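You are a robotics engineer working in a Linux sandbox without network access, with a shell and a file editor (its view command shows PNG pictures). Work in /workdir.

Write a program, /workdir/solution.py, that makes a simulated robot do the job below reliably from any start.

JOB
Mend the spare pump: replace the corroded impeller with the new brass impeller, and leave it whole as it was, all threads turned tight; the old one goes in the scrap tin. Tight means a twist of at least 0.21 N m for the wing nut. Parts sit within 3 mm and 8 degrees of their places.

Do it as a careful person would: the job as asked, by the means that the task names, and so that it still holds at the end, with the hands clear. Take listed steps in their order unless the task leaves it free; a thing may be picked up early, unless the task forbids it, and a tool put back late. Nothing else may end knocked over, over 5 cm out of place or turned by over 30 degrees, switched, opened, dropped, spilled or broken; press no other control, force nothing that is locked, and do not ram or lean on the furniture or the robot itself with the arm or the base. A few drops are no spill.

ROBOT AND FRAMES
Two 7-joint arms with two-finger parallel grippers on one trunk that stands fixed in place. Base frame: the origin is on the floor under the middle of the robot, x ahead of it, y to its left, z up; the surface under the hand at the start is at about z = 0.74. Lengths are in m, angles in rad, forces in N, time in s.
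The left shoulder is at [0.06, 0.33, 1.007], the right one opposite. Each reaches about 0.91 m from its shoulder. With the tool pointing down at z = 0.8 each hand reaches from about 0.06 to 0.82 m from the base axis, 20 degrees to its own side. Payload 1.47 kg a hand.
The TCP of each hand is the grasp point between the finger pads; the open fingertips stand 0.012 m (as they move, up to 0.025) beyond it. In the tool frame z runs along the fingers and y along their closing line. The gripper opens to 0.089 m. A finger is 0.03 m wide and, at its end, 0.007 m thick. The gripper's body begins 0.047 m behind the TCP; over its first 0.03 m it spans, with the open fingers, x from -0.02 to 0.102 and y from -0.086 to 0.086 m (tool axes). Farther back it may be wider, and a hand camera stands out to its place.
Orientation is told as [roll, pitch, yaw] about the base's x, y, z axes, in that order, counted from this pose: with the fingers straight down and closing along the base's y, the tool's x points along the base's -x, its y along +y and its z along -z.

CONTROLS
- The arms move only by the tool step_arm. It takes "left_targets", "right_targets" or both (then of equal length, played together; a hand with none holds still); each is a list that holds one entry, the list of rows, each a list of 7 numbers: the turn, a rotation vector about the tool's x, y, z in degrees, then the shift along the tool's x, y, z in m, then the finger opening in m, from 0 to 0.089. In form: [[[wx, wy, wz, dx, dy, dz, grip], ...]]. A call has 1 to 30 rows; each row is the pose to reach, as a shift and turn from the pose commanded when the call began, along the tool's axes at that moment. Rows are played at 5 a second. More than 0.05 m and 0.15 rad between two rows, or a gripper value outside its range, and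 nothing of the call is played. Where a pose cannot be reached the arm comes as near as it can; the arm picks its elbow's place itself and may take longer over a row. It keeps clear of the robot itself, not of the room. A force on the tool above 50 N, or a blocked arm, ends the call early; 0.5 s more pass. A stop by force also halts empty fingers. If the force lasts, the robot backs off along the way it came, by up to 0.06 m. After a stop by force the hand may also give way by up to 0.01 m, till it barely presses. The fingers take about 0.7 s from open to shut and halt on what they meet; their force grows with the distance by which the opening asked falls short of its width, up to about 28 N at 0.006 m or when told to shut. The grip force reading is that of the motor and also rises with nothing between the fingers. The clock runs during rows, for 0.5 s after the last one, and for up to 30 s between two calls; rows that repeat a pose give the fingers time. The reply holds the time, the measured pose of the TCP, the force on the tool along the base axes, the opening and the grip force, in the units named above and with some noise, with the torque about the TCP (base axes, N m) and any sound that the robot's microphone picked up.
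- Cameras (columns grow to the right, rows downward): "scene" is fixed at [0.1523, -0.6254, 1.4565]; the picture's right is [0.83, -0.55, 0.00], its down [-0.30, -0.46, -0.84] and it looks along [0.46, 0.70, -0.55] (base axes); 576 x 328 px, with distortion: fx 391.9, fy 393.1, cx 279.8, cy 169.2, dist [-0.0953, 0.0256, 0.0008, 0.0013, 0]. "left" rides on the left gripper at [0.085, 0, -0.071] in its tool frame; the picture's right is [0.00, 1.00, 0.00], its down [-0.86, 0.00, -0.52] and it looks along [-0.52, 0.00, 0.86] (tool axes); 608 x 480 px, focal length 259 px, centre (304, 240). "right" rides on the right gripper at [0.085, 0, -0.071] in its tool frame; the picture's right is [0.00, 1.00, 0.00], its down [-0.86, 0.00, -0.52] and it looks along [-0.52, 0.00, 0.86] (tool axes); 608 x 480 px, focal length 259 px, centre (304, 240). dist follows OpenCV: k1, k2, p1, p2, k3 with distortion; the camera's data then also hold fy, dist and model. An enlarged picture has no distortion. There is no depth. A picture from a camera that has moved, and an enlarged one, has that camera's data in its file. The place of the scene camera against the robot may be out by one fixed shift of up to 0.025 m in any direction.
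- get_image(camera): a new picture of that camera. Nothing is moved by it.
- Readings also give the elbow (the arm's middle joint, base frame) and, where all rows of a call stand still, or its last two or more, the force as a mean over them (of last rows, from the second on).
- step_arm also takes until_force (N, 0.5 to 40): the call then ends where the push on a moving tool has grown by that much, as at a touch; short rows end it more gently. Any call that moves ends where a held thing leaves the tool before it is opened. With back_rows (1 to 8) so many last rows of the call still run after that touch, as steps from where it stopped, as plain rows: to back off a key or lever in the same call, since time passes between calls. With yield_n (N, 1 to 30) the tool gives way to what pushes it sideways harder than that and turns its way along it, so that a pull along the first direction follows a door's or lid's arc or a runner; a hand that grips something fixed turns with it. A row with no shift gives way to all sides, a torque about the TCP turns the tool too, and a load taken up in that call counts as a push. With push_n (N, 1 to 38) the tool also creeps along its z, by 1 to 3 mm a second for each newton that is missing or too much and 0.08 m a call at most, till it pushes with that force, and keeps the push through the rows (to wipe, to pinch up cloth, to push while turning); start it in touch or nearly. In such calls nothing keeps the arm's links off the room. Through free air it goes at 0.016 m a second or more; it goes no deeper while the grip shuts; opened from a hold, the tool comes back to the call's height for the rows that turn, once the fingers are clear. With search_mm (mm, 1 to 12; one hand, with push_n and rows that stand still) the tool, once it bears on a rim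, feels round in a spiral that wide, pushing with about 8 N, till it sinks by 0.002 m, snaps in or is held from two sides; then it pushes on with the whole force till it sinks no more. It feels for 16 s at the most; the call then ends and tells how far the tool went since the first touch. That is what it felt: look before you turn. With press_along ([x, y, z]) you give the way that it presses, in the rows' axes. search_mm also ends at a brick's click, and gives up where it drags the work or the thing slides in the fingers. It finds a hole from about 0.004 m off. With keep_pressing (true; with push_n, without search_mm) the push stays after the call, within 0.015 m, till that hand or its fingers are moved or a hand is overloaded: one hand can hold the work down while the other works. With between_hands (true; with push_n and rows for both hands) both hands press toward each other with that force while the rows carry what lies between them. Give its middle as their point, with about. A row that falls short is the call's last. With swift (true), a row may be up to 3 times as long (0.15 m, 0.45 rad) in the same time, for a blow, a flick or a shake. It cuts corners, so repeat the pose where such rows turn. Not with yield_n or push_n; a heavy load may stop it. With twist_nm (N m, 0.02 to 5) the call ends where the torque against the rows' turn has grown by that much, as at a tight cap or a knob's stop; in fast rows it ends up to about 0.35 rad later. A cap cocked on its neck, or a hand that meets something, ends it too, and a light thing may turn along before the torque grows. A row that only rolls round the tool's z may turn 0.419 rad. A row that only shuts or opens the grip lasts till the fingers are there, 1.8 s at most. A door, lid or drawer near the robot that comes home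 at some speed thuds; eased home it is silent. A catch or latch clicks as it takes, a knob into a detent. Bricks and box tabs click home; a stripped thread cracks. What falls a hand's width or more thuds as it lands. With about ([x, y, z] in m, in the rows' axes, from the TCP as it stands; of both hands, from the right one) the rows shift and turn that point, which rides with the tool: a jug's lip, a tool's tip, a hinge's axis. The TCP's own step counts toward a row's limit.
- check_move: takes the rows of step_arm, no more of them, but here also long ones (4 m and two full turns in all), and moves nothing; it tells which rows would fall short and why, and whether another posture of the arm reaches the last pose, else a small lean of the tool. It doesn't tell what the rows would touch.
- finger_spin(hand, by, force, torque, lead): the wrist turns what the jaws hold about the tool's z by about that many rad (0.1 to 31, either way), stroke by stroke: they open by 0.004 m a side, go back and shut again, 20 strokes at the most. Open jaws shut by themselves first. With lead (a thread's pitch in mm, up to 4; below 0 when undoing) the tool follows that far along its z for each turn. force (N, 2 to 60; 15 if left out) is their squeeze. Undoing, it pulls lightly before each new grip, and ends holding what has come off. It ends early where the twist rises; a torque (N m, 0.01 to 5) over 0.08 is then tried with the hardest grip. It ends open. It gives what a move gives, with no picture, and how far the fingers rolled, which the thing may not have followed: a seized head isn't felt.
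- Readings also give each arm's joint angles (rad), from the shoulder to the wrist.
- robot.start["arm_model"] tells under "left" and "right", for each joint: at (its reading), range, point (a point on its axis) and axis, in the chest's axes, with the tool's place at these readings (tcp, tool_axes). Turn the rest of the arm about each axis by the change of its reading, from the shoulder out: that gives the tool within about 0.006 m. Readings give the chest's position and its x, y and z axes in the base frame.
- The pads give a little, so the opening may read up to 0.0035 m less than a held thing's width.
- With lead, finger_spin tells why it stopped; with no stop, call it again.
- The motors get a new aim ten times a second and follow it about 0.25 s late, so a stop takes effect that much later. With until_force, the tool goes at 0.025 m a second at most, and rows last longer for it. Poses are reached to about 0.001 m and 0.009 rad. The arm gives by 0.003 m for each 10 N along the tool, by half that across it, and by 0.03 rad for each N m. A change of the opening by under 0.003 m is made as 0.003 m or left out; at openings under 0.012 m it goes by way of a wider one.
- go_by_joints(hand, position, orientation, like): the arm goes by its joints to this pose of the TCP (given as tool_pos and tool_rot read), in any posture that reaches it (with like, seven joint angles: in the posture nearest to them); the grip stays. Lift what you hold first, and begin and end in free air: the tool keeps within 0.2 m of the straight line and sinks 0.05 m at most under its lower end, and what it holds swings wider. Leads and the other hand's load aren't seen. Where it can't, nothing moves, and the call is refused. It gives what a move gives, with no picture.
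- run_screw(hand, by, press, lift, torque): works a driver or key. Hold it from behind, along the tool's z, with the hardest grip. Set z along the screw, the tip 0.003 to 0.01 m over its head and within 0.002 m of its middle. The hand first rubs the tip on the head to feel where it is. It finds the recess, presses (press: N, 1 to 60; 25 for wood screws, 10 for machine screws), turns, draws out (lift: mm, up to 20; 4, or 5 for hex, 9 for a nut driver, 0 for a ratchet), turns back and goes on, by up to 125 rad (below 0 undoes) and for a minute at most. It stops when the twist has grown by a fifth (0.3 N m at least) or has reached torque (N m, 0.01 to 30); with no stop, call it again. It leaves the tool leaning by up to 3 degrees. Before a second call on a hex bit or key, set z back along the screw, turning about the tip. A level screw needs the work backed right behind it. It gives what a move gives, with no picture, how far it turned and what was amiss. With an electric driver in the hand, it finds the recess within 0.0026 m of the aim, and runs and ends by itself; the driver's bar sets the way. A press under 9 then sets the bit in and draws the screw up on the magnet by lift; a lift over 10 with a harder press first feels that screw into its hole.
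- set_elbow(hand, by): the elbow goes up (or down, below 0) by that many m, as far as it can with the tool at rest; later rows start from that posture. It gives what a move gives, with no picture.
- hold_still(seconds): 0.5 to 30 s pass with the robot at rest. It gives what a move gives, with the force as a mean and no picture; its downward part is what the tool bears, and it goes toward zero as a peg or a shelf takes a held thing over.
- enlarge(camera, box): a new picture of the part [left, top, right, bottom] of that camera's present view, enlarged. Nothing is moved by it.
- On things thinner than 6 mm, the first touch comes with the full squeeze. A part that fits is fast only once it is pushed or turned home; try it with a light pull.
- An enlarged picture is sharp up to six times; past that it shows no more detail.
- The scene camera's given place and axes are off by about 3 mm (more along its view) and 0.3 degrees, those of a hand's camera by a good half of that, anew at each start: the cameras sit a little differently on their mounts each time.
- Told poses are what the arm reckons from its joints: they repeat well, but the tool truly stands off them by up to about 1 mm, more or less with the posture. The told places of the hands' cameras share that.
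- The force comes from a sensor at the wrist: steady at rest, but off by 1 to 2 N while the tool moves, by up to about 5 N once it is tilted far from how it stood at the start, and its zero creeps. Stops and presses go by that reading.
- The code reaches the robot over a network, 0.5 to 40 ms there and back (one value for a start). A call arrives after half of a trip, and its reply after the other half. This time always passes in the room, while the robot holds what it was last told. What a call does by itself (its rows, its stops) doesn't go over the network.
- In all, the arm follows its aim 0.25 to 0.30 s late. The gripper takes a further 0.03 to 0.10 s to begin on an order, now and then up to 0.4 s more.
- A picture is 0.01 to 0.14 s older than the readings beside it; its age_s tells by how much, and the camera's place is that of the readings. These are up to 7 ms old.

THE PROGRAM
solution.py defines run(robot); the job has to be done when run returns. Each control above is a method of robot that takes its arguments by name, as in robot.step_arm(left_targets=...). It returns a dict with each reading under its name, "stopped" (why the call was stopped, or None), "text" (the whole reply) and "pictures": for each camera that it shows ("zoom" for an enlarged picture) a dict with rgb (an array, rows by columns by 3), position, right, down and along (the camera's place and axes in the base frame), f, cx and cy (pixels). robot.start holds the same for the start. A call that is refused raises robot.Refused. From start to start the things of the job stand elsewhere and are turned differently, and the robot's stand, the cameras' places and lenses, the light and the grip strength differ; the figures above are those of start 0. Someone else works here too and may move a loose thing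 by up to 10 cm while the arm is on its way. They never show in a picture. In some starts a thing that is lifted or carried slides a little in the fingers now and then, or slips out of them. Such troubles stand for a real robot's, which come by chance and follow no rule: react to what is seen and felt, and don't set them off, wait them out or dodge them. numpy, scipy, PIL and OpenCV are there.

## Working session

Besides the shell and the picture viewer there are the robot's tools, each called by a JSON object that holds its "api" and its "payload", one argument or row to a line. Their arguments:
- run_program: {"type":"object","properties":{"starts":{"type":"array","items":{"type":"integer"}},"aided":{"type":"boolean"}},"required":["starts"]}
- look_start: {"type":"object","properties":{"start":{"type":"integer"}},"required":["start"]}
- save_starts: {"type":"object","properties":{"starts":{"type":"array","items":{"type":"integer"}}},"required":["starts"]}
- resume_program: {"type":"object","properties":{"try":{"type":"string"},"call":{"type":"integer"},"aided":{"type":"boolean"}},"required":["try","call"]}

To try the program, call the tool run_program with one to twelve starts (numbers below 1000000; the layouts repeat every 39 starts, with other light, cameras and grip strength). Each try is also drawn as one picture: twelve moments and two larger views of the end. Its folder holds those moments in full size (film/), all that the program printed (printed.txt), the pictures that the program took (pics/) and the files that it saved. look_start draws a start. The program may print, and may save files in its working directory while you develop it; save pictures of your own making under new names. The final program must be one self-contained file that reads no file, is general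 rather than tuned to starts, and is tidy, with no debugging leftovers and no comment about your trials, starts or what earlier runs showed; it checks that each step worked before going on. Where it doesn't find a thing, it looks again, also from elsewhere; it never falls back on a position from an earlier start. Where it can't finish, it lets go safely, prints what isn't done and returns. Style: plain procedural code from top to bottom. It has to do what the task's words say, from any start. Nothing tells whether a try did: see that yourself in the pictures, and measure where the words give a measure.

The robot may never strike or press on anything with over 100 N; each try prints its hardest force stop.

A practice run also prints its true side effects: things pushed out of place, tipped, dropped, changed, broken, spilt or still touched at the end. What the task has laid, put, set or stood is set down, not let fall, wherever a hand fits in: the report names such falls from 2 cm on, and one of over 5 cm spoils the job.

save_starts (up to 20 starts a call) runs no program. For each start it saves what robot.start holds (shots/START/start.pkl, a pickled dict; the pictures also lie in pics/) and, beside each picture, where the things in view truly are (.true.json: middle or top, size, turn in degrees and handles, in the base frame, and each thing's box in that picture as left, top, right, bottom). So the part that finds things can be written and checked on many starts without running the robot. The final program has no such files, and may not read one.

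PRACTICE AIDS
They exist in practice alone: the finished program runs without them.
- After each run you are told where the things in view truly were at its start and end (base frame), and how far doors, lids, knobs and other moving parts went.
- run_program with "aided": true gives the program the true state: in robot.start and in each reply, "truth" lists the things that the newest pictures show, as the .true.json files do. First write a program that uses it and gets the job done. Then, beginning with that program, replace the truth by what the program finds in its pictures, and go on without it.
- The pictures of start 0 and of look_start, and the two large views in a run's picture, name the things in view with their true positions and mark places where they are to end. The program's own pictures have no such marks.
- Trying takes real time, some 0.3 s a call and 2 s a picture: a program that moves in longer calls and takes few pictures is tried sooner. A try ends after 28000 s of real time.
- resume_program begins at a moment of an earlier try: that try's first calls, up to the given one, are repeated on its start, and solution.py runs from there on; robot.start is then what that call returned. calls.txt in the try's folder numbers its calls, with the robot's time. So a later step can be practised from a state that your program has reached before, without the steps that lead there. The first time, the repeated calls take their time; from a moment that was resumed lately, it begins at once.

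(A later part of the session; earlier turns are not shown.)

```bash
cd /workdir && cat dev/p2.py
```

```text
# ---------------------------------------------------------------- the parts

def arc(radius, z, count, centre=0.0, half=np.pi):
    """Edge points of a level arc about (centre, 0), each as x, y, z and its outward normal."""
    angle = half * (2 * np.arange(count) + 1 - count) / count
    cos, sin = np.cos(angle), np.sin(angle)
    return np.c_[centre + radius * cos, radius * sin, np.full(count, z), cos, sin]


def line(a, b, z, count):
    a, b = np.array(a), np.array(b)
    points = a + (b - a) * (np.arange(count)[:, None] + 0.5) / count
    normal = np.array([b[1] - a[1], a[0] - b[0]]) / np.linalg.norm(b - a)
    return np.c_[points, np.full(count, z), np.tile(normal, (count, 1))]


def spun(copies, *edges, first=0.0):
    """The edges repeated evenly round the middle."""
    edges = np.vstack(edges)
    turns = [about_z(first + 2 * np.pi * k / copies) for k in range(copies)]
    return np.vstack([np.c_[edges[:, :3] @ turn.T, edges[:, 3:] @ turn[:2, :2].T] for turn in turns])


NUT_EDGES = np.vstack([
    arc(0.0033, 0.010, 12), spun(2, arc(0.0074, 0.009, 12, half=1.1), first=np.pi / 2),
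    spun(2, line((0.0085, 0.002), (0.0155, 0.002), 0.016, 6), line((0.0085, -0.002), (0.0155, -0.002), 0.016, 6),
         line((0.0155, -0.0015), (0.0155, 0.0015), 0.016, 3))])
CAP_EDGES = arc(0.009, 0.0155, 40)
IMPELLER_EDGES = np.vstack([
    arc(0.034, 0.003, 48), arc(0.011, 0.028, 24), spun(6, line((0.006, 0.0), (0.003, 0.0052), 0.028, 5))])
COVER_EDGES = np.vstack([
    arc(0.021, 0.040, 24), arc(0.0145, 0.040, 18), spun(3, arc(0.050, 0.008, 12, half=0.7), first=np.pi / 3),
    spun(3, arc(0.012, 0.008, 12, 0.062, 1.6), line((0.052, 0.012), (0.062, 0.012), 0.008, 4),
         line((0.052, -0.012), (0.062, -0.012), 0.008, 4))])
TIN_EDGES = spun(4, line((0.065, -0.05), (0.065, 0.05), 0.035, 20))
PUMP_EDGES = np.vstack([
    arc(0.056, 0.134, 48), arc(0.060, 0.090, 48), arc(0.075, 0.050, 48), spun(3, arc(0.012, 0.146, 16, 0.062)),
    spun(3, *[line((0.092, y), (0.056, y), z, 12) for y, z in ((-0.011, 0.119), (0.0, 0.128), (0.011, 0.119))],
         first=np.pi / 3)])

# For each part: its edges, the turn after which it looks the same, its colour, its radius and
# height, how high over its foot the fingertips take it and how wide it is there.
NUT = SimpleNamespace(edges=NUT_EDGES, period=np.pi, colour="steel", radius=0.016, tall=0.019,
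                      grip=0.013, width=0.004)
CAP = SimpleNamespace(edges=CAP_EDGES, period=0.0, colour="dark", radius=0.009, tall=0.016,
                      grip=0.003, width=0.018)
BRASS = SimpleNamespace(edges=IMPELLER_EDGES, period=np.pi / 3, colour="brass", radius=0.034, tall=0.028,
                        grip=0.012, width=0.022)
CORRODED = SimpleNamespace(**{**vars(BRASS), "colour": "green"})
COVER = SimpleNamespace(edges=COVER_EDGES, period=2 * np.pi / 3, colour="blue", radius=0.074, tall=0.040,
                        grip=0.019, width=0.042)
TIN = SimpleNamespace(edges=TIN_EDGES, period=np.pi / 2, colour="red", radius=0.085, tall=0.035)
NUTS = ("first wing nut", "second wing nut", "third wing nut")
PARTS = {**dict.fromkeys(NUTS, NUT), "shaft cap": CAP, "brass impeller": BRASS, "corroded impeller": CORRODED,
         "cover": COVER, "scrap tin": TIN, "pump": SimpleNamespace(edges=PUMP_EDGES)}

# Heights of the parts' feet over the table when they are in place, and of the studs' tips.
IMPELLER_SEAT, COVER_SEAT, NUT_SEAT, CAP_SEAT, TIN_FLOOR = 0.112, 0.126, 0.134, 0.140, 0.004
STUD_TIP, STUD_CIRCLE, PITCH = 0.146, 0.062, 0.001
TIGHT = 0.21                             # N m
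SLACK = 0.014                            # how much wider than a part the fingers open
WING_ROOM = 0.04                         # the opening that clears a wing nut's wings

# Ways to hold a part: the hand's pitch, and how far the part is from the middle of the pads.
# Only the first is fit for putting a part in; the others serve to get it out of a tight spot.
HOLDS = [(pitch, offset) for pitch in (0.0, 0.12, -0.12, 0.24, -0.24, 0.36, -0.36, 0.48, 0.6)
         for offset in (0.0, -0.008, 0.008)]
SQUARE = HOLDS[0]

# The part of the table that the arms can work on, as a grid.
CELL = 0.002
GRID = np.dstack(np.meshgrid(np.arange(0.22, 0.96, CELL), np.arange(-0.5, 0.7, CELL), [0.0]))
MIDDLE = np.array([0.45, 0.0])           # where both hands reach with ease
BESIDE = np.array([-0.17, 0.14])         # from the pump to where its parts wait
VIEWS = ((0.5, 0.25), (0.74, 0.25), (0.72, 0.0), (0.45, 0.0), (0.45, 0.45), (0.62, -0.2))


# ---------------------------------------------------------------- seeing

def project(picture, points):
    """The column and the row at which points show."""
    offset = points - picture["position"]
    depth = np.maximum(offset @ picture["along"], 0.01)
    return (picture["cx"] + picture["f"] * (offset @ picture["right"]) / depth,
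            picture["cy"] + picture["f"] * (offset @ picture["down"]) / depth)


def sample(picture, image, points):
    """The image's values at a grid of points; not a number outside the picture."""
    columns, rows = project(picture, points)
    return cv2.remap(image, np.float32(columns - 0.5), np.float32(rows - 0.5), cv2.INTER_LINEAR,
                     borderMode=cv2.BORDER_CONSTANT, borderValue=(np.nan,) * 3)


def edge_scores(picture, image, edges, places, gap):
    """For each place (x, y, z, yaw), how well the picture has edges where the shape has them."""
    cos, sin = np.cos(places[:, 3:]), np.sin(places[:, 3:])
    x, y, z, nx, ny = edges.T
    points = places[:, None, :3] + np.dstack([cos * x - sin * y, sin * x + cos * y, 0 * cos + z])
    across = gap * np.dstack([cos * nx - sin * ny, sin * nx + cos * ny, 0 * cos * z])
    steps = []
    for way in (across, across[..., [1, 0, 2]] * [1, -1, 0]):
        step = sample(picture, image, points + way) - sample(picture, image, points - way)
        step = np.sqrt(np.sum(step * step, axis=-1))
        steps.append(step / (step + 0.25))
    seen = np.maximum(np.isfinite(steps[0] - steps[1]).sum(axis=1), 0.7 * len(edges))
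    return np.nansum(steps[0] - steps[1], axis=1) / seen


def fit(picture, part, guess, spread, rise=0.0):
    """The place near the guess at which a part best fits the picture, and how well it does."""
    image = np.log(np.float32(picture["rgb"]) + 20)
    scale = picture["f"] / ((guess[:3] - picture["position"]) @ picture["along"])
    best, step = np.array(guess, float), min(0.003, part.radius / 8)
    ranges = np.array([spread, spread, rise, part.period / 2])
    while step > 0.0001:
        gap = max(step, 0.0005, 1.2 / scale)
        blurred = cv2.GaussianBlur(image, (0, 0), 0.55 * gap * scale)
        steps = np.array([step, step, 1.5 * step, step / part.radius])
        for reach in (ranges, [0.0, 0.0, 0.0, part.period / 2]):
            offsets = np.meshgrid(*[s * np.arange(-n, n + 1) for s, n in zip(steps, np.ceil(reach / steps))])
            places = best + np.stack(offsets, axis=-1).reshape(-1, 4)
            scores = np.concatenate([edge_scores(picture, blurred, part.edges, chunk, gap)
                                     for chunk in np.array_split(places, len(places) // 2000 + 1)])
            best = places[np.argmax(scores)]
        ranges = np.where(ranges > 0, 1.49 * steps, 0.0)
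        step /= 2
    best[3] = guess[3] + wrap(best[3] - guess[3], part.period or 1.0)
    return best, scores.max()


def look(hand, point=None, radius=0.0):
    """A picture from a hand's camera; with a point, enlarged round it (None if it is out of view)."""
    if point is None:
        picture = W.robot.get_image(camera=hand)["pictures"][hand]
    else:
        view = W.view[hand]
        pose = measured(hand)
        offset = axes(pose).T @ (point[:3] - pose[:3]) - CAMERA
        depth = offset @ [-0.52, 0.0, 0.854]
        centre = view.centre + view.f * np.array([offset[1], offset @ [-0.854, 0.0, -0.52]]) / max(depth, 0.01)
        if np.any(centre < 10) or np.any(centre > view.size - 10):
            return None
        half = view.size * np.clip(1.2 * radius * view.f / depth / view.size[1], 1 / 12, 1 / 2)
        centre = np.clip(centre, half, view.size - half)
        box = [int(v) for v in (*(centre - half), *(centre + half))]
        picture = W.robot.enlarge(camera=hand, box=box)["pictures"]["zoom"]
    return {**picture, "position": picture["position"] + axes(measured(hand)) @ W.camera_shift[hand]}


def colour_mask(picture, colour):
    """Where the picture has a colour, judged against the table's wood."""
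    red, green, blue = np.log(np.float32(cv2.GaussianBlur(picture["rgb"], (0, 0), 0.7)) + 10).transpose(2, 0, 1)
    tones = np.dstack([red - green, green - blue, green])
    wood = (tones[..., 1] > 0.15) & (np.abs(tones[..., 0]) < 0.3) & (green > 4.2)
    warm, yellow, light = (tones - np.median(tones[wood], axis=0)).transpose(2, 0, 1)
    grey = (np.abs(warm + 0.07) < 0.2) & (yellow < -0.22) & (yellow > -0.75)
    return np.float32({
        "wood": (np.abs(warm - 0.02) < 0.14) & (np.abs(yellow) < 0.22) & (light > -0.65),
        "brass": (warm + yellow > 0.27) & (yellow > 0.08),
        "red": (warm > 0.33) & (yellow < -0.15),
        "blue": (warm < -0.3) & (yellow < -0.7),
        "green": (warm < -0.22) & (yellow > -0.6),
        "dark": grey & (light < -0.7),
        "steel": grey & (light > -0.9),
        "white": grey & (light > -0.45),
    }[colour])


def table_map(picture, colour, height):
    """A colour's mask as it lies on a level plane over the table; 0 where it isn't in view."""
    mask = colour_mask(picture, colour)
    return np.nan_to_num(sample(picture, mask, GRID + (W.table + height) * UP))


def disc_mean(image, radius):
    size = 2 * int(radius / CELL) + 1
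    disc = np.float32(cv2.getStructuringElement(cv2.MORPH_ELLIPSE, (size, size)))
    return cv2.filter2D(image, -1, disc / disc.sum())


def patches(picture, part, foot):
    """Places where a patch of the part's colour and size shows, the clearest first."""
    mask = table_map(picture, part.colour, foot + part.tall / 3)
    clearness = 1.3 * disc_mean(mask, 0.8 * part.radius) - 1.8 * disc_mean(mask, 1.7 * part.radius)
    places = []
    while len(places) < 12 and clearness.max() > 0.08:
        peak = point = GRID[np.unravel_index(np.argmax(clearness), clearness.shape)]
        for _ in range(2):
            near = np.linalg.norm(GRID - point, axis=-1) < 1.1 * part.radius
            point = np.average(GRID[near], axis=0, weights=mask[near] + 1e-6)
        places.append(np.array([point[0], point[1], W.table + foot, 0.0]))
        clearness[np.linalg.norm(GRID - peak, axis=-1) < 0.01 + part.radius] = 0
    return places


def note_clutter(picture):
    """Take large pale things, such as the leaflet, for obstacles that rise steeply from their edges."""
    pale = np.uint8(disc_mean(table_map(picture, "white", 0.0), 0.002) > 0.7)
    filled = np.zeros_like(pale)
    for outline in cv2.findContours(pale, cv2.RETR_EXTERNAL, cv2.CHAIN_APPROX_SIMPLE)[0]:
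        if cv2.contourArea(outline) * CELL ** 2 > 0.002:
            cv2.fillConvexPoly(filled, cv2.convexHull(outline), 1)
    depth = CELL * cv2.distanceTransform(filled, cv2.DIST_L2, 3)[::7, ::7]
    tops = GRID[::7, ::7] + (W.table + np.minimum(3.5 * depth, 0.28))[..., None] * UP
    W.clutter = tops[(depth > 0) & (depth < 0.12)]
```

```bash
cd /workdir && cat dev/p3.py
```

```text
# ---------------------------------------------------------------- keeping clear

def on_pump(place):
    return place[2] > W.table + 0.09


def obstacles(name=None, at=None):
    """The top points of all known things, but for a named part and what is under it at this place."""
    tops = [W.clutter, [[9.0, 9.0, 0.0]]]
    for other, place in W.place.items():
        beneath = name and on_pump(at) and apart(place, at) < 0.13
        if other != name and not beneath and not holder(other):
            tops.append(place[:3] + PARTS[other].edges[::2, :3] @ about_z(place[3]).T)
    return np.vstack(tops)


def clearance(pose, opening, tops):
    """The gap between the hand, taken as a few boxes, and the nearest of these points."""
    jaw = opening / 2
    middle, half_x, half_y, back = np.array([
        [0.0, 0.016, jaw + 0.008, 0.0], [0.0, 0.016, jaw + 0.015, 0.007], [0.0, 0.015, jaw + 0.035, 0.042],
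        [0.0, 0.015, jaw + 0.052, 0.056], [0.0, 0.027, 0.055, 0.068], [0.0, 0.038, 0.055, 0.125],
        [0.055, 0.057, 0.018, 0.087], [-0.03, 0.033, 0.015, 0.107]]).T
    x, y, z = ((tops - pose[:3]) @ axes(pose)).T[..., None]
    gaps = np.array([abs(x - middle) - half_x, abs(y) - half_y, z + back])
    return np.min(np.linalg.norm(np.maximum(gaps, 0), axis=0) + np.minimum(gaps.max(axis=0), 0))


def best_pose(hand, poses, opening, tops):
    """The clearest and easiest of these poses, and by how much even that one falls short."""
    easy = easy_yaw(hand, poses[0])
    rated = []
    for pose in poses:
        pose[5] = easy + wrap(pose[5] - easy)
        room = clearance(pose, opening, tops)
        fault = (max(0, 0.002 - room) + max(0, stretch(hand, pose) - STRETCH)
                 + 0.1 * max(0, abs(pose[5] - easy) - ROLL)
                 + 0.01 * any(apart(pose, other) < 0.005 and np.allclose(axes(pose), axes(other), atol=0.2)
                              for other in W.blocked))
        effort = 0.05 * np.linalg.norm(pose[3:5]) + 0.002 * abs(pose[5] - W.aim[hand][5]) + 0.001 * abs(pose[5] - easy)
        rated.append((100 * fault + effort - min(room, 0.025), fault, pose))
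    _, fault, pose = min(rated, key=lambda entry: entry[0])
    return pose, fault


def grip_pose(hand, name, place, hold):
    """The best pose in which to hold a part that stands at this place, and its fault."""
    part, (pitch, offset) = PARTS[name], hold
    yaws = W.aim[hand][5] + ROUND
    if part is NUT or (part.edges is IMPELLER_EDGES and hold == SQUARE):
        yaws = place[3] + np.arange(0.0, 6.0, part.period)
    level = place[2] - W.table + part.grip + 0.015 * abs(np.sin(pitch))
    poses = [pose_at(place[:3] + offset * heading(yaw), level, yaw, pitch) for yaw in yaws]
    return best_pose(hand, poses, part.width + SLACK, obstacles(name, place))


# ---------------------------------------------------------------- finding things

def hover(hand, point, level=CRUISE, yaws=None, back=0.0):
    """Bring a hand's camera straight over a point, or back from there by a little."""
    retire(OTHER[hand])
    poses = []
    for yaw in W.aim[hand][5] + ROUND if yaws is None else yaws:
        for pitch in (0.0, 0.1, 0.2, 0.35):
            pose = pose_at(point, level, yaw, pitch)
            pose[:2] -= (axes(pose) @ (CAMERA - [back, 0.0, 0.0]))[:2]
            poses.append(pose)
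    pose, _ = best_pose(hand, poses, 0.04, obstacles())
    travel(hand, within_reach(hand, pose), grip=0.0)


def sight(hand, name, guess, spread=0.012, rise=0.0, least=0.27):
    """The part's place as an enlarged picture shows it near the guess, or None."""
    part = PARTS[name]
    picture = look(hand, guess[:3] + part.tall / 2 * UP, part.radius + spread)
    if picture is None:
        return None
    place, score = fit(picture, part, guess, spread, rise)
    return place if score > least else None


def spot(hand, name, picture, foot=0.0, rise=0.0):
    """The part's place if it shows in this picture at about this height, or None."""
    part, last = PARTS[name], W.place.get(name)
    guesses = [guess for guess in patches(picture, part, foot)
               if not any(apart(guess, place) < 0.01 for other, place in W.place.items()
                          if other != name and not holder(other) and not on_pump(place) and other != "pump")]
    if last is not None:
        guesses = sorted((guess + [0, 0, 0, last[3]] for guess in guesses), key=lambda guess: apart(guess, last))
    for guess in guesses[:4]:
        if rise and apart(guess, W.place["pump"]) > 0.09:
            break
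        place = sight(hand, name, guess, 0.008 + 0.3 * part.radius, rise)
        if place is not None:
            return place
    return None


def search(hand, name, foot=0.0):
    """Look for a part from here, on the pump too, and then from all over the table."""
    if name in W.seat and apart(W.place[name], W.place["pump"]) < 0.13:
        place = spot(hand, name, look(hand), W.seat[name][2] - W.table + 0.01, 0.012)
        if place is not None:
            return place
    for view in (None, *VIEWS):
        if view is not None:
            hand = "left" if view[1] > -0.1 else "right"
            hover(hand, view, 0.3, back=0.04)
        place = spot(hand, name, look(hand), foot)
        if place is not None:
            return place
    raise Trouble(f"the {name} is nowhere to be seen")


def find(hand, name):
    """Measure a part's place from straight above; look round for it if it has gone."""
    for _ in range(3):
        hover(hand, W.place[name], back=0.35 * PARTS[name].radius)
        place = sight(hand, name, W.place[name])
        if place is not None:
            W.place[name] = place
            return place
        W.place[name] = search(hand, name)
    raise Trouble(f"the {name} can't be made out")


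def choose_berth(name, wish):
    """Keep a bare piece of table near the wish, with room for the fingers, to stand a part on."""
    radius, pump = PARTS[name].radius, W.place["pump"]
    for view in (wish, *VIEWS[::2]):
        hover("left", view, 0.3, back=0.09)
        bare = np.uint8(disc_mean(table_map(look("left"), "wood", 0.0), 0.004) > 0.55)
        good = CELL * cv2.distanceTransform(bare, cv2.DIST_L2, 5) > radius + 0.03
        good &= (np.linalg.norm(GRID[..., :2] - pump[:2], axis=-1) > 0.2) & (GRID[..., 0] < pump[0] - 0.05)
        for other, place in [*W.place.items(), *W.berth.items()]:
            if other not in (name, "pump") and not on_pump(place):
                good &= np.linalg.norm(GRID[..., :2] - place[:2], axis=-1) > radius + PARTS[other].radius + 0.035
        points = GRID[good & (GRID[..., 0] > 0.33)]
        if len(points):
            W.berth[name] = points[np.argmin(np.linalg.norm(points[:, :2] - wish[:2], axis=1))] + W.table * UP
            return
    raise Trouble(f"there is no room for the {name}")


def probe(hand, point, expected, yaw=None):
    """The height over the table at which the shut fingertips meet something at this point."""
    pose = pose_at(point, expected + 0.025, W.aim[hand][5] if yaw is None else yaw)
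    travel(hand, within_reach(hand, pose), grip=0.0)
    touched = feel(hand, raised(W.aim[hand], -0.04), 3.5)
    found = height(hand) if touched else -1.0
    move(hand, over(hand, 0.02))
    return found


# ---------------------------------------------------------------- handling

def holder(name):
    return next((hand for hand in HANDS if W.held[hand] and W.held[hand].name == name), None)


def grasp(hand, name, pose):
    """Go down round a part and shut the fingers on it."""
    part, place = PARTS[name], W.place[name]
    above = within_reach(hand, raised(pose, part.tall - part.grip + 0.01))
    travel(hand, above, grip=part.width + SLACK, exact=True)
    seen = sight(hand, name, place, 0.008, least=0.18)
    if seen is None or apart(seen, place) > 0.006:
        raise Trouble(f"the {name} is no longer where it was seen")
    if feel(hand, pose, step=0.003):
        W.blocked.append(pose)
    else:
        set_grip(hand, 0.0)
        if -0.004 < width(hand) - part.width < 0.003:
            W.blocked.clear()
            return
        set_grip(hand, part.width + SLACK)
    move(hand, above)
    raise Trouble(f"the fingers missed the {name}")


def lift(hand, name, hold, force):
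    """Take the gripped part up. False if it is held fast."""
    place, pose = W.place[name], W.aim[hand]
    W.held[hand] = SimpleNamespace(name=name, hold=hold, turn=place[3] - pose[5], rise=PARTS[name].grip)
    if feel(hand, over(hand, 0.045 if on_pump(place) else 0.015), force, 0.003):
        W.held[hand] = None
        return False
    return True


def take(hand, name, hold):
    """Grip a part where it was just seen and lift it."""
    pose, fault = grip_pose(hand, name, W.place[name], hold)
    if fault > 0:
        raise Trouble(f"the {hand} hand can't get at the {name}")
    grasp(hand, name, pose)
    if not lift(hand, name, hold, 25.0):
        raise Trouble(f"the {name} is stuck")


def release(hand, name):
    """Open the fingers and take them up clear of the part."""
    part = PARTS[name]
    W.held[hand] = None
    set_grip(hand, part.width + SLACK)
    move(hand, over(hand, part.tall - part.grip + 0.015))


def set_down(hand, place):
    """Stand the held part at this place."""
    held = W.held[hand]
    pose, fault = grip_pose(hand, held.name, np.r_[place[:3], W.aim[hand][5]], held.hold)
    if fault > 0:
        raise Trouble(f"the {hand} hand can't get the {held.name} to its place")
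    travel(hand, raised(pose, 0.03))
    if not feel(hand, raised(pose, -0.012)) or measured(hand)[2] > pose[2] + 0.018:
        raise Trouble(f"the {held.name} found no footing")
    W.place[held.name] = np.r_[place[:3], pose[5] + held.turn]
    release(hand, held.name)


def park(hand):
    set_down(hand, W.berth[W.held[hand].name])


def carrier(name, *places):
    """The hand, and its way of holding a part, that serves best at all of these places."""
    for hold in HOLDS:
        for hand in HANDS:
            if all(grip_pose(hand, name, place, hold)[1] == 0 for place in places):
                return hand, hold
    W.blocked.clear()
    raise Trouble(f"no hand can get at the {name}")


def fetch(name):
    """Have a part in the left hand, upright; where that can't be done at once, by way of its berth."""
    hand = holder(name)
    if hand and (hand == "right" or W.held[hand].hold != SQUARE):
        park(hand)
    if not holder(name):
        hand, hold = carrier(name, find("left", name))
        if hand == "right":
            find(hand, name)
        take(hand, name, hold)
        fetch(name)
```

```bash
cd /workdir && cat dev/p4.py; cat dev/trace.py; cat dev/shim.py; cat dev/x1.py
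```

```text
# ---------------------------------------------------------------- wing nuts

def stroke(axis, yaw, rise, **options):
    """Turn the left hand round an upright axis to this yaw, rising as it goes."""
    start = W.aim["left"]
    count = int(np.ceil(max(abs(yaw - start[5]) / 0.4, abs(rise) / 0.0004)))
    poses = []
    for share in np.arange(1, count + 1) / count:
        angle = share * (yaw - start[5])
        pose = turned(raised(start, share * rise), angle)
        pose[:2] = axis[:2] + about_z(angle)[:2, :2] @ (start[:2] - axis[:2])
        poses.append(pose)
    return play("left", poses, **options)


def regrip(axis, turn, rise):
    """Let go of the wings, swing round them by half a turn and grip them again."""
    start = W.aim["left"]
    centred = np.r_[axis[:2], start[2] + rise, start[3:]]
    swing = [turned(centred, turn * k / 8) for k in range(1, 9)]
    play("left", [raised(start, rise), centred, *swing, swing[-1]], [0.0, *[WING_ROOM] * 9, 0.0])
    if abs(width("left") - NUT.width) > 0.003:
        raise Trouble("the fingers missed a wing nut's wings")


def grip_wings(name, yaw):
    """Grip a wing nut on its stud, with the hand within half a turn short of this yaw."""
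    place = find("left", name)
    pose = within_reach("left", pose_at(W.seat[name], STUD_TIP + 0.008, yaw - (yaw - place[3]) % np.pi))
    pose[2] = place[2] + NUT.grip
    grasp("left", name, pose)


def on_stud(name):
    return not holder(name) and on_pump(W.place[name]) and apart(W.place[name], W.seat[name]) < 0.005


def unscrew(name):
    """Turn a wing nut off its stud, half a turn at a time, and lift it."""
    axis = W.seat[name]
    last = easy_yaw("left", axis) + np.pi / 2
    grip_wings(name, last)
    for _ in range(24):
        before, rest = measured("left"), push("left")
        turn = last - W.aim["left"][5]
        stroke(axis, last, 0.003)
        after = measured("left")
        if after[2] - before[2] > 0.002 and push("left") - rest > -2.0:
            W.place[name][3] = last
            pulled = W.aim["left"]
            if lift("left", name, SQUARE, 8.0):
                return
            move("left", pulled)
        if turn > 3.0:
            axis[:2] += 0.4 * ((before + after)[:2] / 2 - axis[:2])
        W.place[name][2] += PITCH * turn / (2 * np.pi)
        regrip(axis, -np.pi, PITCH * turn / (2 * np.pi) - 0.003)
    raise Trouble(f"the {name} does not come off")


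def is_fast(pull):
    """Whether the gripped part stays put under a light pull."""
    start = raised(W.aim["left"], measured("left")[2] - W.aim["left"][2])
    play("left", [raised(start, pull)] * 3)
    fast = push("left") - W.free_push < -1.5
    play("left", [start])
    return fast


def tighten():
    """Turn on in small steps. True once the twist is well over what is asked."""
    for step in range(16):
        start = W.aim["left"]
        play("left", [turned(start, -0.05)] * 3)
        if abs(twist("left") - W.free_twist) > 1.8 * TIGHT:
            return True
        if step >= 7 and abs(twist("left") - W.free_twist) < 0.1:
            break
    return False


def start_thread(name, first):
    """Set a wing nut on its stud at this yaw, and turn it till it holds."""
    axis = W.seat[name]
    fetch(name)
    if insert(axis, [first], NUT_SEAT + 0.006, STUD_TIP, 6.0):
        for _ in range(4):
            stroke(axis, first - np.pi, -0.0015)
            if is_fast(0.0035):
                W.held["left"] = None
                W.place[name] = axis + [0.0, 0.0, 0.0055, 0.0]
                return
            stroke(axis, first, 0.0015)
        move("left", over("left", 0.03))
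    park("left")
    raise Trouble(f"the {name} does not take the thread")


def screw_on(name):
    """Put a wing nut on its stud and turn it down tight."""
    axis = W.seat[name]
    first = easy_yaw("left", axis) + np.pi / 2
    if on_stud(name):
        grip_wings(name, first)
    else:
        start_thread(name, first)
    place = W.place[name]
    for _ in range(24):
        if W.aim["left"][5] < first - 2.4:
            regrip(axis, np.pi, place[2] + NUT.grip - W.aim["left"][2])
        start = W.aim["left"][5]
        stopped = stroke(axis, first - np.pi, -0.001, twist_nm=0.12)
        place[2] = max(place[2] - PITCH * (start - W.aim["left"][5]) / (2 * np.pi), axis[2])
        if stopped and tighten():
            release("left", name)
            if probe("left", axis, NUT_SEAT + NUT.tall) > NUT_SEAT + NUT.tall + 0.002:
                take_off(name)
                raise Trouble(f"the {name} jammed before it was down")
            return
    raise Trouble(f"the {name} does not come tight")


# ---------------------------------------------------------------- the job

def insert(point, yaws, home, clear, force):
    """Lower the held part over a point and feel for the way in. True once its foot is at home."""
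    rise = W.held["left"].rise
    for yaw in yaws:
        above = within_reach("left", pose_at(point, clear + rise + 0.008, yaw))
        goal = within_reach("left", pose_at(point, clear + rise, yaw))
        goal[2] = W.table + home + rise - 0.006
        travel("left", above, exact=True)
        W.free_push, W.free_twist = push("left"), twist("left")
        feel("left", goal)
        if height("left") - rise > home + 0.0025:
            play("left", [W.aim["left"]] * 2, push_n=force, search_mm=5)
        if height("left") - rise < home + 0.0025:
            return True
        feel("left", np.r_[W.aim["left"][:2], above[2] + 0.015, W.aim["left"][3:]], 15.0, 0.004)
    return False


def check_hold(name):
    """Bring the held part over the pump and see whether it has slid or turned in the fingers."""
    held, pump = W.held["left"], W.place["pump"]
    travel("left", within_reach("left", pose_at(pump, CRUISE, matching_yaws(name, [0.0])[0])))
    pose = measured("left")
    seen = sight("left", name, np.r_[pose[:2], pose[2] - held.rise - 0.002, pose[5] + held.turn], 0.003, 0.005)
    if seen is None or pose[2] - seen[2] > held.rise + 0.003:
        park("left")
        raise Trouble(f"the {name} has slid in the fingers")
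    held.turn = seen[3] - pose[5]


def matching_yaws(name, nudges):
    """The tool's yaws that line the held part up with the pump."""
    period = 2 * np.pi if name == "cover" else PARTS[name].period
    yaw = W.place["pump"][3] - W.held["left"].turn
    easy = easy_yaw("left", W.place["pump"])
    yaw = easy + wrap(yaw - easy, period)
    if abs(yaw - easy) > ROLL + 0.4:
        yaw = easy + wrap(yaw - easy, PARTS[name].period)
    return [yaw + nudge for nudge in nudges]


def leave_seated(name, seat, offset=0.0):
    """Let go of a part in the pump and feel whether its top is as low as it should be."""
    pump = W.place["pump"]
    W.place[name] = np.array([pump[0], pump[1], W.table + seat, W.aim["left"][5] + W.held["left"].turn])
    release("left", name)
    top = probe("left", pump[:3] + offset * heading(W.aim["left"][5]), seat + PARTS[name].tall)
    if abs(top - seat - PARTS[name].tall) > 0.002:
        raise Trouble(f"the {name} does not sit home")


def survey():
    """Find the pump, the brass impeller and the tin; feel the pump's height; true up the camera."""
    unfold("right", rest_pose("right"), [-0.2, -0.6, 0.0, 2.2, 0.0, 1.5, 0.0])
    unfold("left", pose_at((0.56, 0.12), 0.42, 0.0), [0.4, 0.4, 0.0, 0.9, 0.0, 1.9, -2.7])
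    set_grip("left", 0.0)
    picture = look("left")
    note_clutter(picture)
    wanted = {"cover": COVER_SEAT, "brass impeller": 0.0, "scrap tin": 0.0}
    places = {name: spot("left", name, picture, foot) for name, foot in wanted.items()}
    for name, foot in wanted.items():
        W.place[name] = search("left", name, foot) if places[name] is None else places[name]
    easy = easy_yaw("left", W.place["cover"])
    tools, seen = [], []
    for yaw in (easy - np.pi / 2, easy + np.pi / 2):
        hover("left", W.place["cover"], yaws=[yaw], back=0.026)
        tools.append(axes(measured("left")))
        seen.append(sight("left", "cover", W.place["cover"], 0.015, 0.009))
        if seen[-1] is None:
            raise Trouble("the pump can't be made out")
    pump = np.mean(seen, axis=0)
    top = probe("left", pump[:3] + 0.008 * heading(W.aim["left"][5]), COVER_SEAT + COVER.tall)
    if top < 0:
        raise Trouble("the pump isn't where it was seen")
    W.table += top - COVER_SEAT - COVER.tall
    sums = np.vstack([np.c_[-tool, np.eye(3)[:, :2]] for tool in tools])
    solved = np.linalg.lstsq(sums, np.concatenate([place[:3] - (W.table + COVER_SEAT) * UP for place in seen]),
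                             rcond=None)[0]
    W.camera_shift["left"] += solved[:3]
    W.place["pump"] = np.array([solved[3], solved[4], W.table, pump[3]])
    for name in ("brass impeller", "scrap tin"):
        W.place[name][2] = W.table
    pump = W.place["pump"]
    for name, seat in (("cover", COVER_SEAT), ("shaft cap", CAP_SEAT), ("corroded impeller", IMPELLER_SEAT)):
        W.seat[name] = pump + [0.0, 0.0, seat, 0.0]
    for k, name in enumerate(NUTS):
        W.seat[name] = pump + [*STUD_CIRCLE * heading(pump[3] + k * 2 * np.pi / 3)[:2], NUT_SEAT, 0.0]
    W.place.update({name: seat.copy() for name, seat in W.seat.items()})
    W.seat["brass impeller"] = W.seat["corroded impeller"]
    choose_berth("cover", pump[:2] + BESIDE)


def take_off(name):
    """Take a part off the pump and stand it on the table."""
    if not holder(name):
        choose_berth(name, W.place["pump"][:2] + BESIDE)
    if name in NUTS and on_stud(name):
        unscrew(name)
    fetch(name)
    park("left")


def scrap(name):
    """Stand the old impeller in the tin, with whichever hand reaches that."""
    def in_tin():
        return W.place["scrap tin"] + [0.0, 0.0, TIN_FLOOR, 0.0]

    if not holder(name):
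        choose_berth(name, MIDDLE)
    if not holder(name) and on_pump(W.place[name]):
        fetch(name)
    hand = holder(name)
    if hand and grip_pose(hand, name, in_tin(), W.held[hand].hold)[1] > 0:
        park(hand)
    if not holder(name):
        place = find("left", name)
        try:
            hand, hold = carrier(name, place, in_tin())
        except Trouble:
            fetch(name)
            raise
        if hand == "right":
            find(hand, name)
        take(hand, name, hold)
    find(hand, "scrap tin")
    set_down(hand, in_tin())
    if apart(find(hand, name), W.place["scrap tin"]) > 0.04:
        raise Trouble(f"the {name} is not in the tin")
    del W.berth[name]


def fit_impeller(name):
    if not holder(name):
        choose_berth(name, MIDDLE)
    fetch(name)
    check_hold(name)
    if not insert(W.place["pump"], matching_yaws(name, (0.0, 0.1, -0.1)), IMPELLER_SEAT, CAP_SEAT + 0.012, 10.0):
        park("left")
        raise Trouble(f"the {name} does not go on the shaft")
    leave_seated(name, IMPELLER_SEAT, 0.02)


def fit_cap(name):
    fetch(name)
    if insert(W.place["pump"], [easy_yaw("left", W.place["pump"])], CAP_SEAT + 0.0015, CAP_SEAT + 0.012, 8.0):
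        for force in (16.0, 26.0):
            feel("left", raised(W.aim["left"], -0.025), force, 0.001)
            if is_fast(0.003):
                leave_seated(name, CAP_SEAT)
                return
        move("left", over("left", 0.04))
    park("left")
    raise Trouble(f"the {name} does not snap on")


def fit_cover(name):
    fetch(name)
    check_hold(name)
    if not insert(W.place["pump"], matching_yaws(name, (0.0, 0.025, -0.025)), COVER_SEAT, CAP_SEAT + CAP.tall, 10.0):
        park("left")
        raise Trouble(f"the {name} does not go over the studs")
    leave_seated(name, COVER_SEAT, 0.008)


def insist(step, *arguments):
    """Do a step, and try it again a few times if it goes wrong."""
    for tries_left in range(5, -1, -1):
        try:
            return step(*arguments)
        except (Trouble, W.robot.Refused) as trouble:
            print(f"{trouble}; " + ("trying again" if tries_left else "giving up"))
            for hand in HANDS:
                if not W.held[hand] and W.grip[hand] == 0 and width(hand) > 0.002:
                    set_grip(hand, min(width(hand) + SLACK, 0.089))
            if not tries_left:
                raise


def run(robot):
    wake(robot)
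    steps = [("find the pump, the brass impeller and the tin", survey)]
    steps += [(f"take off the {name}", take_off, name) for name in (*NUTS, "cover", "shaft cap")]
    steps += [("put the corroded impeller in the tin", scrap, "corroded impeller"),
              ("fit the brass impeller", fit_impeller, "brass impeller"),
              ("fit the shaft cap", fit_cap, "shaft cap"),
              ("fit the cover", fit_cover, "cover")]
    steps += [(f"tighten the {name}", screw_on, name) for name in NUTS]
    try:
        while steps:
            insist(*steps[0][1:])
            steps.pop(0)
        print("The pump is mended.")
    except (Trouble, robot.Refused):
        print("Not done: " + "; ".join(step[0] for step in steps))
    for hand in HANDS:
        try:
            if W.held[hand]:
                insist(park, hand)
            retire(hand)
        except (Trouble, robot.Refused) as trouble:
            print(f"The {hand} hand is not clear: {trouble}")


# ======== dev tracing (not part of the final program)
import traceback as _tb, functools as _ft
_T = SimpleNamespace(f=open('trace.txt', 'w', buffering=1), n=0, pics=0, truth=None, depth=0)
def _log(*a): print(' ' * _T.depth, *a, file=_T.f)
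def _fmt(v):
    if isinstance(v, np.ndarray): return '[' + ' '.join('%.4f' % x for x in v.ravel()[:8]) + ']'
    if isinstance(v, float): return '%.4f' % v
    if isinstance(v, (list, tuple)): return '(' + ','.join(_fmt(x) for x in v[:6]) + ')'
    if isinstance(v, (dict, SimpleNamespace)): return '.'
    return str(v)
class _Robot:
    def __init__(s, r): s.r = r; s.start = r.start; s.Refused = r.Refused
    def __getattr__(s, name):
        def call(**kw):
            _T.n += 1
            try: r = getattr(s.r, name)(**kw)
            except s.r.Refused as e:
                _log('#%d REFUSED' % _T.n, name, str(e)[:300]); raise
            if name == 'step_arm':
                h = 'left' if 'left_targets' in kw else 'right'
                old = W.reply; W.reply = r; m = measured(h); W.reply = old
                snd = [l for l in r['text'].splitlines() if l.startswith('heard')]
                _log('#%d t%.0f %s n%d' % (_T.n, r['time'], h[0], len(kw[h + '_targets'][0])), {k: v for k, v in kw.items() if 'targets' not in k} or '',
                     'p %.4f %.4f %.4f l %.3f %.3f y %.3f' % tuple(m), 'F %.1f %.1f %.1f' % tuple(r[h + '_force']), 'Mz %.2f' % r[h + '_moment'][2],
                     'w %.4f q %.1f %.1f %.2f' % (r[h + '_grip_width'], *[r[h + '_joint angles'][k] for k in (0, 2, 6)]), (r['stopped'] or '').replace('stopped in row','STOP').replace(' (%s hand)' % h,'').replace('the force on the tool changed by as','touch')[:60].split(' much')[0], *snd, *[l[:150] for l in r['text'].splitlines() if 'out of reach' in l])
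            else:
                _T.pics += 1; _T.truth = r.get('truth'); _log('#%d' % _T.n, name, kw)
            return r
        return call
def _near(place, part):
    key = {'steel': 'wing', 'dark': 'cap', 'brass': 'brass', 'green': 'corroded', 'blue': 'cover', 'red': 'tin'}[part.colour]
    c = [t for t in _T.truth or [] if key in t['name'] and 'centre' in t]
    if not c: return ''
    t = min(c, key=lambda t: apart(t['centre'], place))
    return 'TRUE %s foot %.3f yaw %.0f tilt %.0f' % (t['centre'], t['foot_top_z'][0], t['yaw'], t['tilt'])
def _wrap(name):
    f = globals()[name]
    @_ft.wraps(f)
    def g(*a, **k):
        if name != 'fit': _log('>', name, *[_fmt(x) for x in a if not callable(x)], *['%s=%s' % (x, _fmt(y)) for x, y in k.items()])
        _T.depth += 1
        try: r = f(*a, **k)
        except Exception as e:
            _log('!', name, type(e).__name__, e); raise
        finally: _T.depth -= 1
        if name == 'fit': _log('fit', _fmt(r[0]), 'score %.2f' % r[1], _near(r[0], a[1]))
        elif r is not None: _log('<', name, _fmt(r))
        return r
    globals()[name] = g
for _n in ('fit find search choose_berth probe grasp lift take set_down park carrier fetch unscrew is_fast tighten screw_on insert '
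           'leave_seated survey take_off scrap fit_impeller fit_cap fit_cover check_hold start_thread unfold recover rescue turn_up').split():
    if _n in globals(): _wrap(_n)
_insert, _set_down = insert, set_down
def _held(hand):
    if W.held[hand] and 'truth' in W.robot.start:
        m = measured(hand); look(hand, m[:3], PARTS[W.held[hand].name].radius + 0.01)
        _log('HELD', W.held[hand].name, _fmt(m), 'rise %.4f turn %.3f' % (W.held[hand].rise, W.held[hand].turn), _near(m, PARTS[W.held[hand].name]))
_travel = travel
def travel(hand, pose, grip=None, exact=False):
    _travel(hand, pose, grip, exact)
    if W.held[hand] and pose[2] < W.table + CRUISE - 0.005: _held(hand)
_run = run
def run(robot):
    try: _run(_Robot(robot))
    except Exception:
        _log(_tb.format_exc()); print(_tb.format_exc()[-600:])
    _log('END shift', _fmt(W.camera_shift['left']), 'table %.4f' % W.table)

_wake=wake
def wake(robot):
    robot.start['pictures']={h:dict(f=258.8,cx=304.,cy=240.,rgb=np.zeros((480,608,3))) for h in HANDS}
    _wake(robot)


def run(robot):
    wake(_Robot(robot)); survey()
    pump = W.place["pump"]; h = "left"
    retire("right")
    def go(dx, dy, yaw, opening=0.036):
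        p = pump[:3] + [dx, dy, 0]
        easy = easy_yaw(h, p); yaw = easy + wrap(yaw - easy)
        pose = pose_at(p, 0.085, yaw)
        if apart(W.aim[h], pose) > 0.05 or abs(yaw - W.aim[h][5]) > 0.1: travel(h, pose, grip=opening, exact=True)
        else:
            move(h, pose, rest=2); settle(h, pose, 0.001)
        t = feel(h, raised(pose, -0.081), 3.5, 0.003); m = measured(h)
        print('dx %.3f dy %.3f yaw %.1f -> %s gap %.4f back %.4f' % (dx, dy, yaw, t, m[0] - pump[0] - 0.09, 0.128 - m[2] + W.table))
        move(h, pose)
    for dx in (0.112, 0.118, 0.124, 0.129, 0.133, 0.137, 0.141): go(dx, 0, np.pi)
    for dy in (-0.02, -0.035, -0.05): go(0.12, dy, np.pi)
    for dx in (0.141, 0.133, 0.125): go(dx, 0, np.pi + 0.6)
```

```bash
cd /workdir; ls; ls runs | tail -40; cat dev/vt.py
```

```text
__pycache__
dev
pics
runs
shots
solution.py
start0
013_start20
013_start23
013_start31
013_start32
013_start37
013_start6
013_start7
014_start5
015_start0
015_start20
015_start23
015_start6
016_start0
017_start0
018_start2
019_start0
019_start11
019_start13
019_start16
019_start2
019_start20
019_start23
019_start3
019_start31
019_start37
019_start6
019_start7
020_start13
021_start10
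021_start11
021_start15
021_start16
021_start2
021_start23
021_start31
021_start37
021_start4
021_start6
021_start8
021_start9
import pickle,sys,numpy as np,cv2,glob
def ortho(p,c,z,half,res):
    g=np.arange(-half,half,res)+res/2; X,Y=np.meshgrid(c[0]+g,c[1]-g)
    P=np.stack([X,Y,X*0+z],-1)-p['position']; a=P@p['along']
    return cv2.remap(p['rgb'],(p['cx']+p['f']*(P@p['right'])/a).astype('f'),(p['cy']+p['f']*(P@p['down'])/a).astype('f'),cv2.INTER_CUBIC)
def grid(im,half,step):
    im=im.copy(); n=im.shape[0]
    for k in np.arange(-np.floor(half/step),np.floor(half/step)+1):
        u=int(round(n/2+k*step/half*n/2))
        if 0<=u<n: im[:,u]=im[:,u]*0.6+np.array([255,0,255])*0.4; im[u]=im[u]*0.6+np.array([255,0,255])*0.4
    return im
def sheet(ims,cols,out='/tmp/m.png'):
    ims=list(ims)
    while len(ims)%cols: ims.append(ims[0]*0)
    cv2.imwrite(out,np.vstack([np.hstack(ims[i:i+cols]) for i in range(0,len(ims),cols)])[...,::-1])
def load(f):
    import json
    j=json.load(open(f.replace('.png','.json'))); p={k:np.array(j[k]) if isinstance(j[k],list) else j[k] for k in j}
    p['rgb']=cv2.imread(f)[...,::-1].copy(); return p
```

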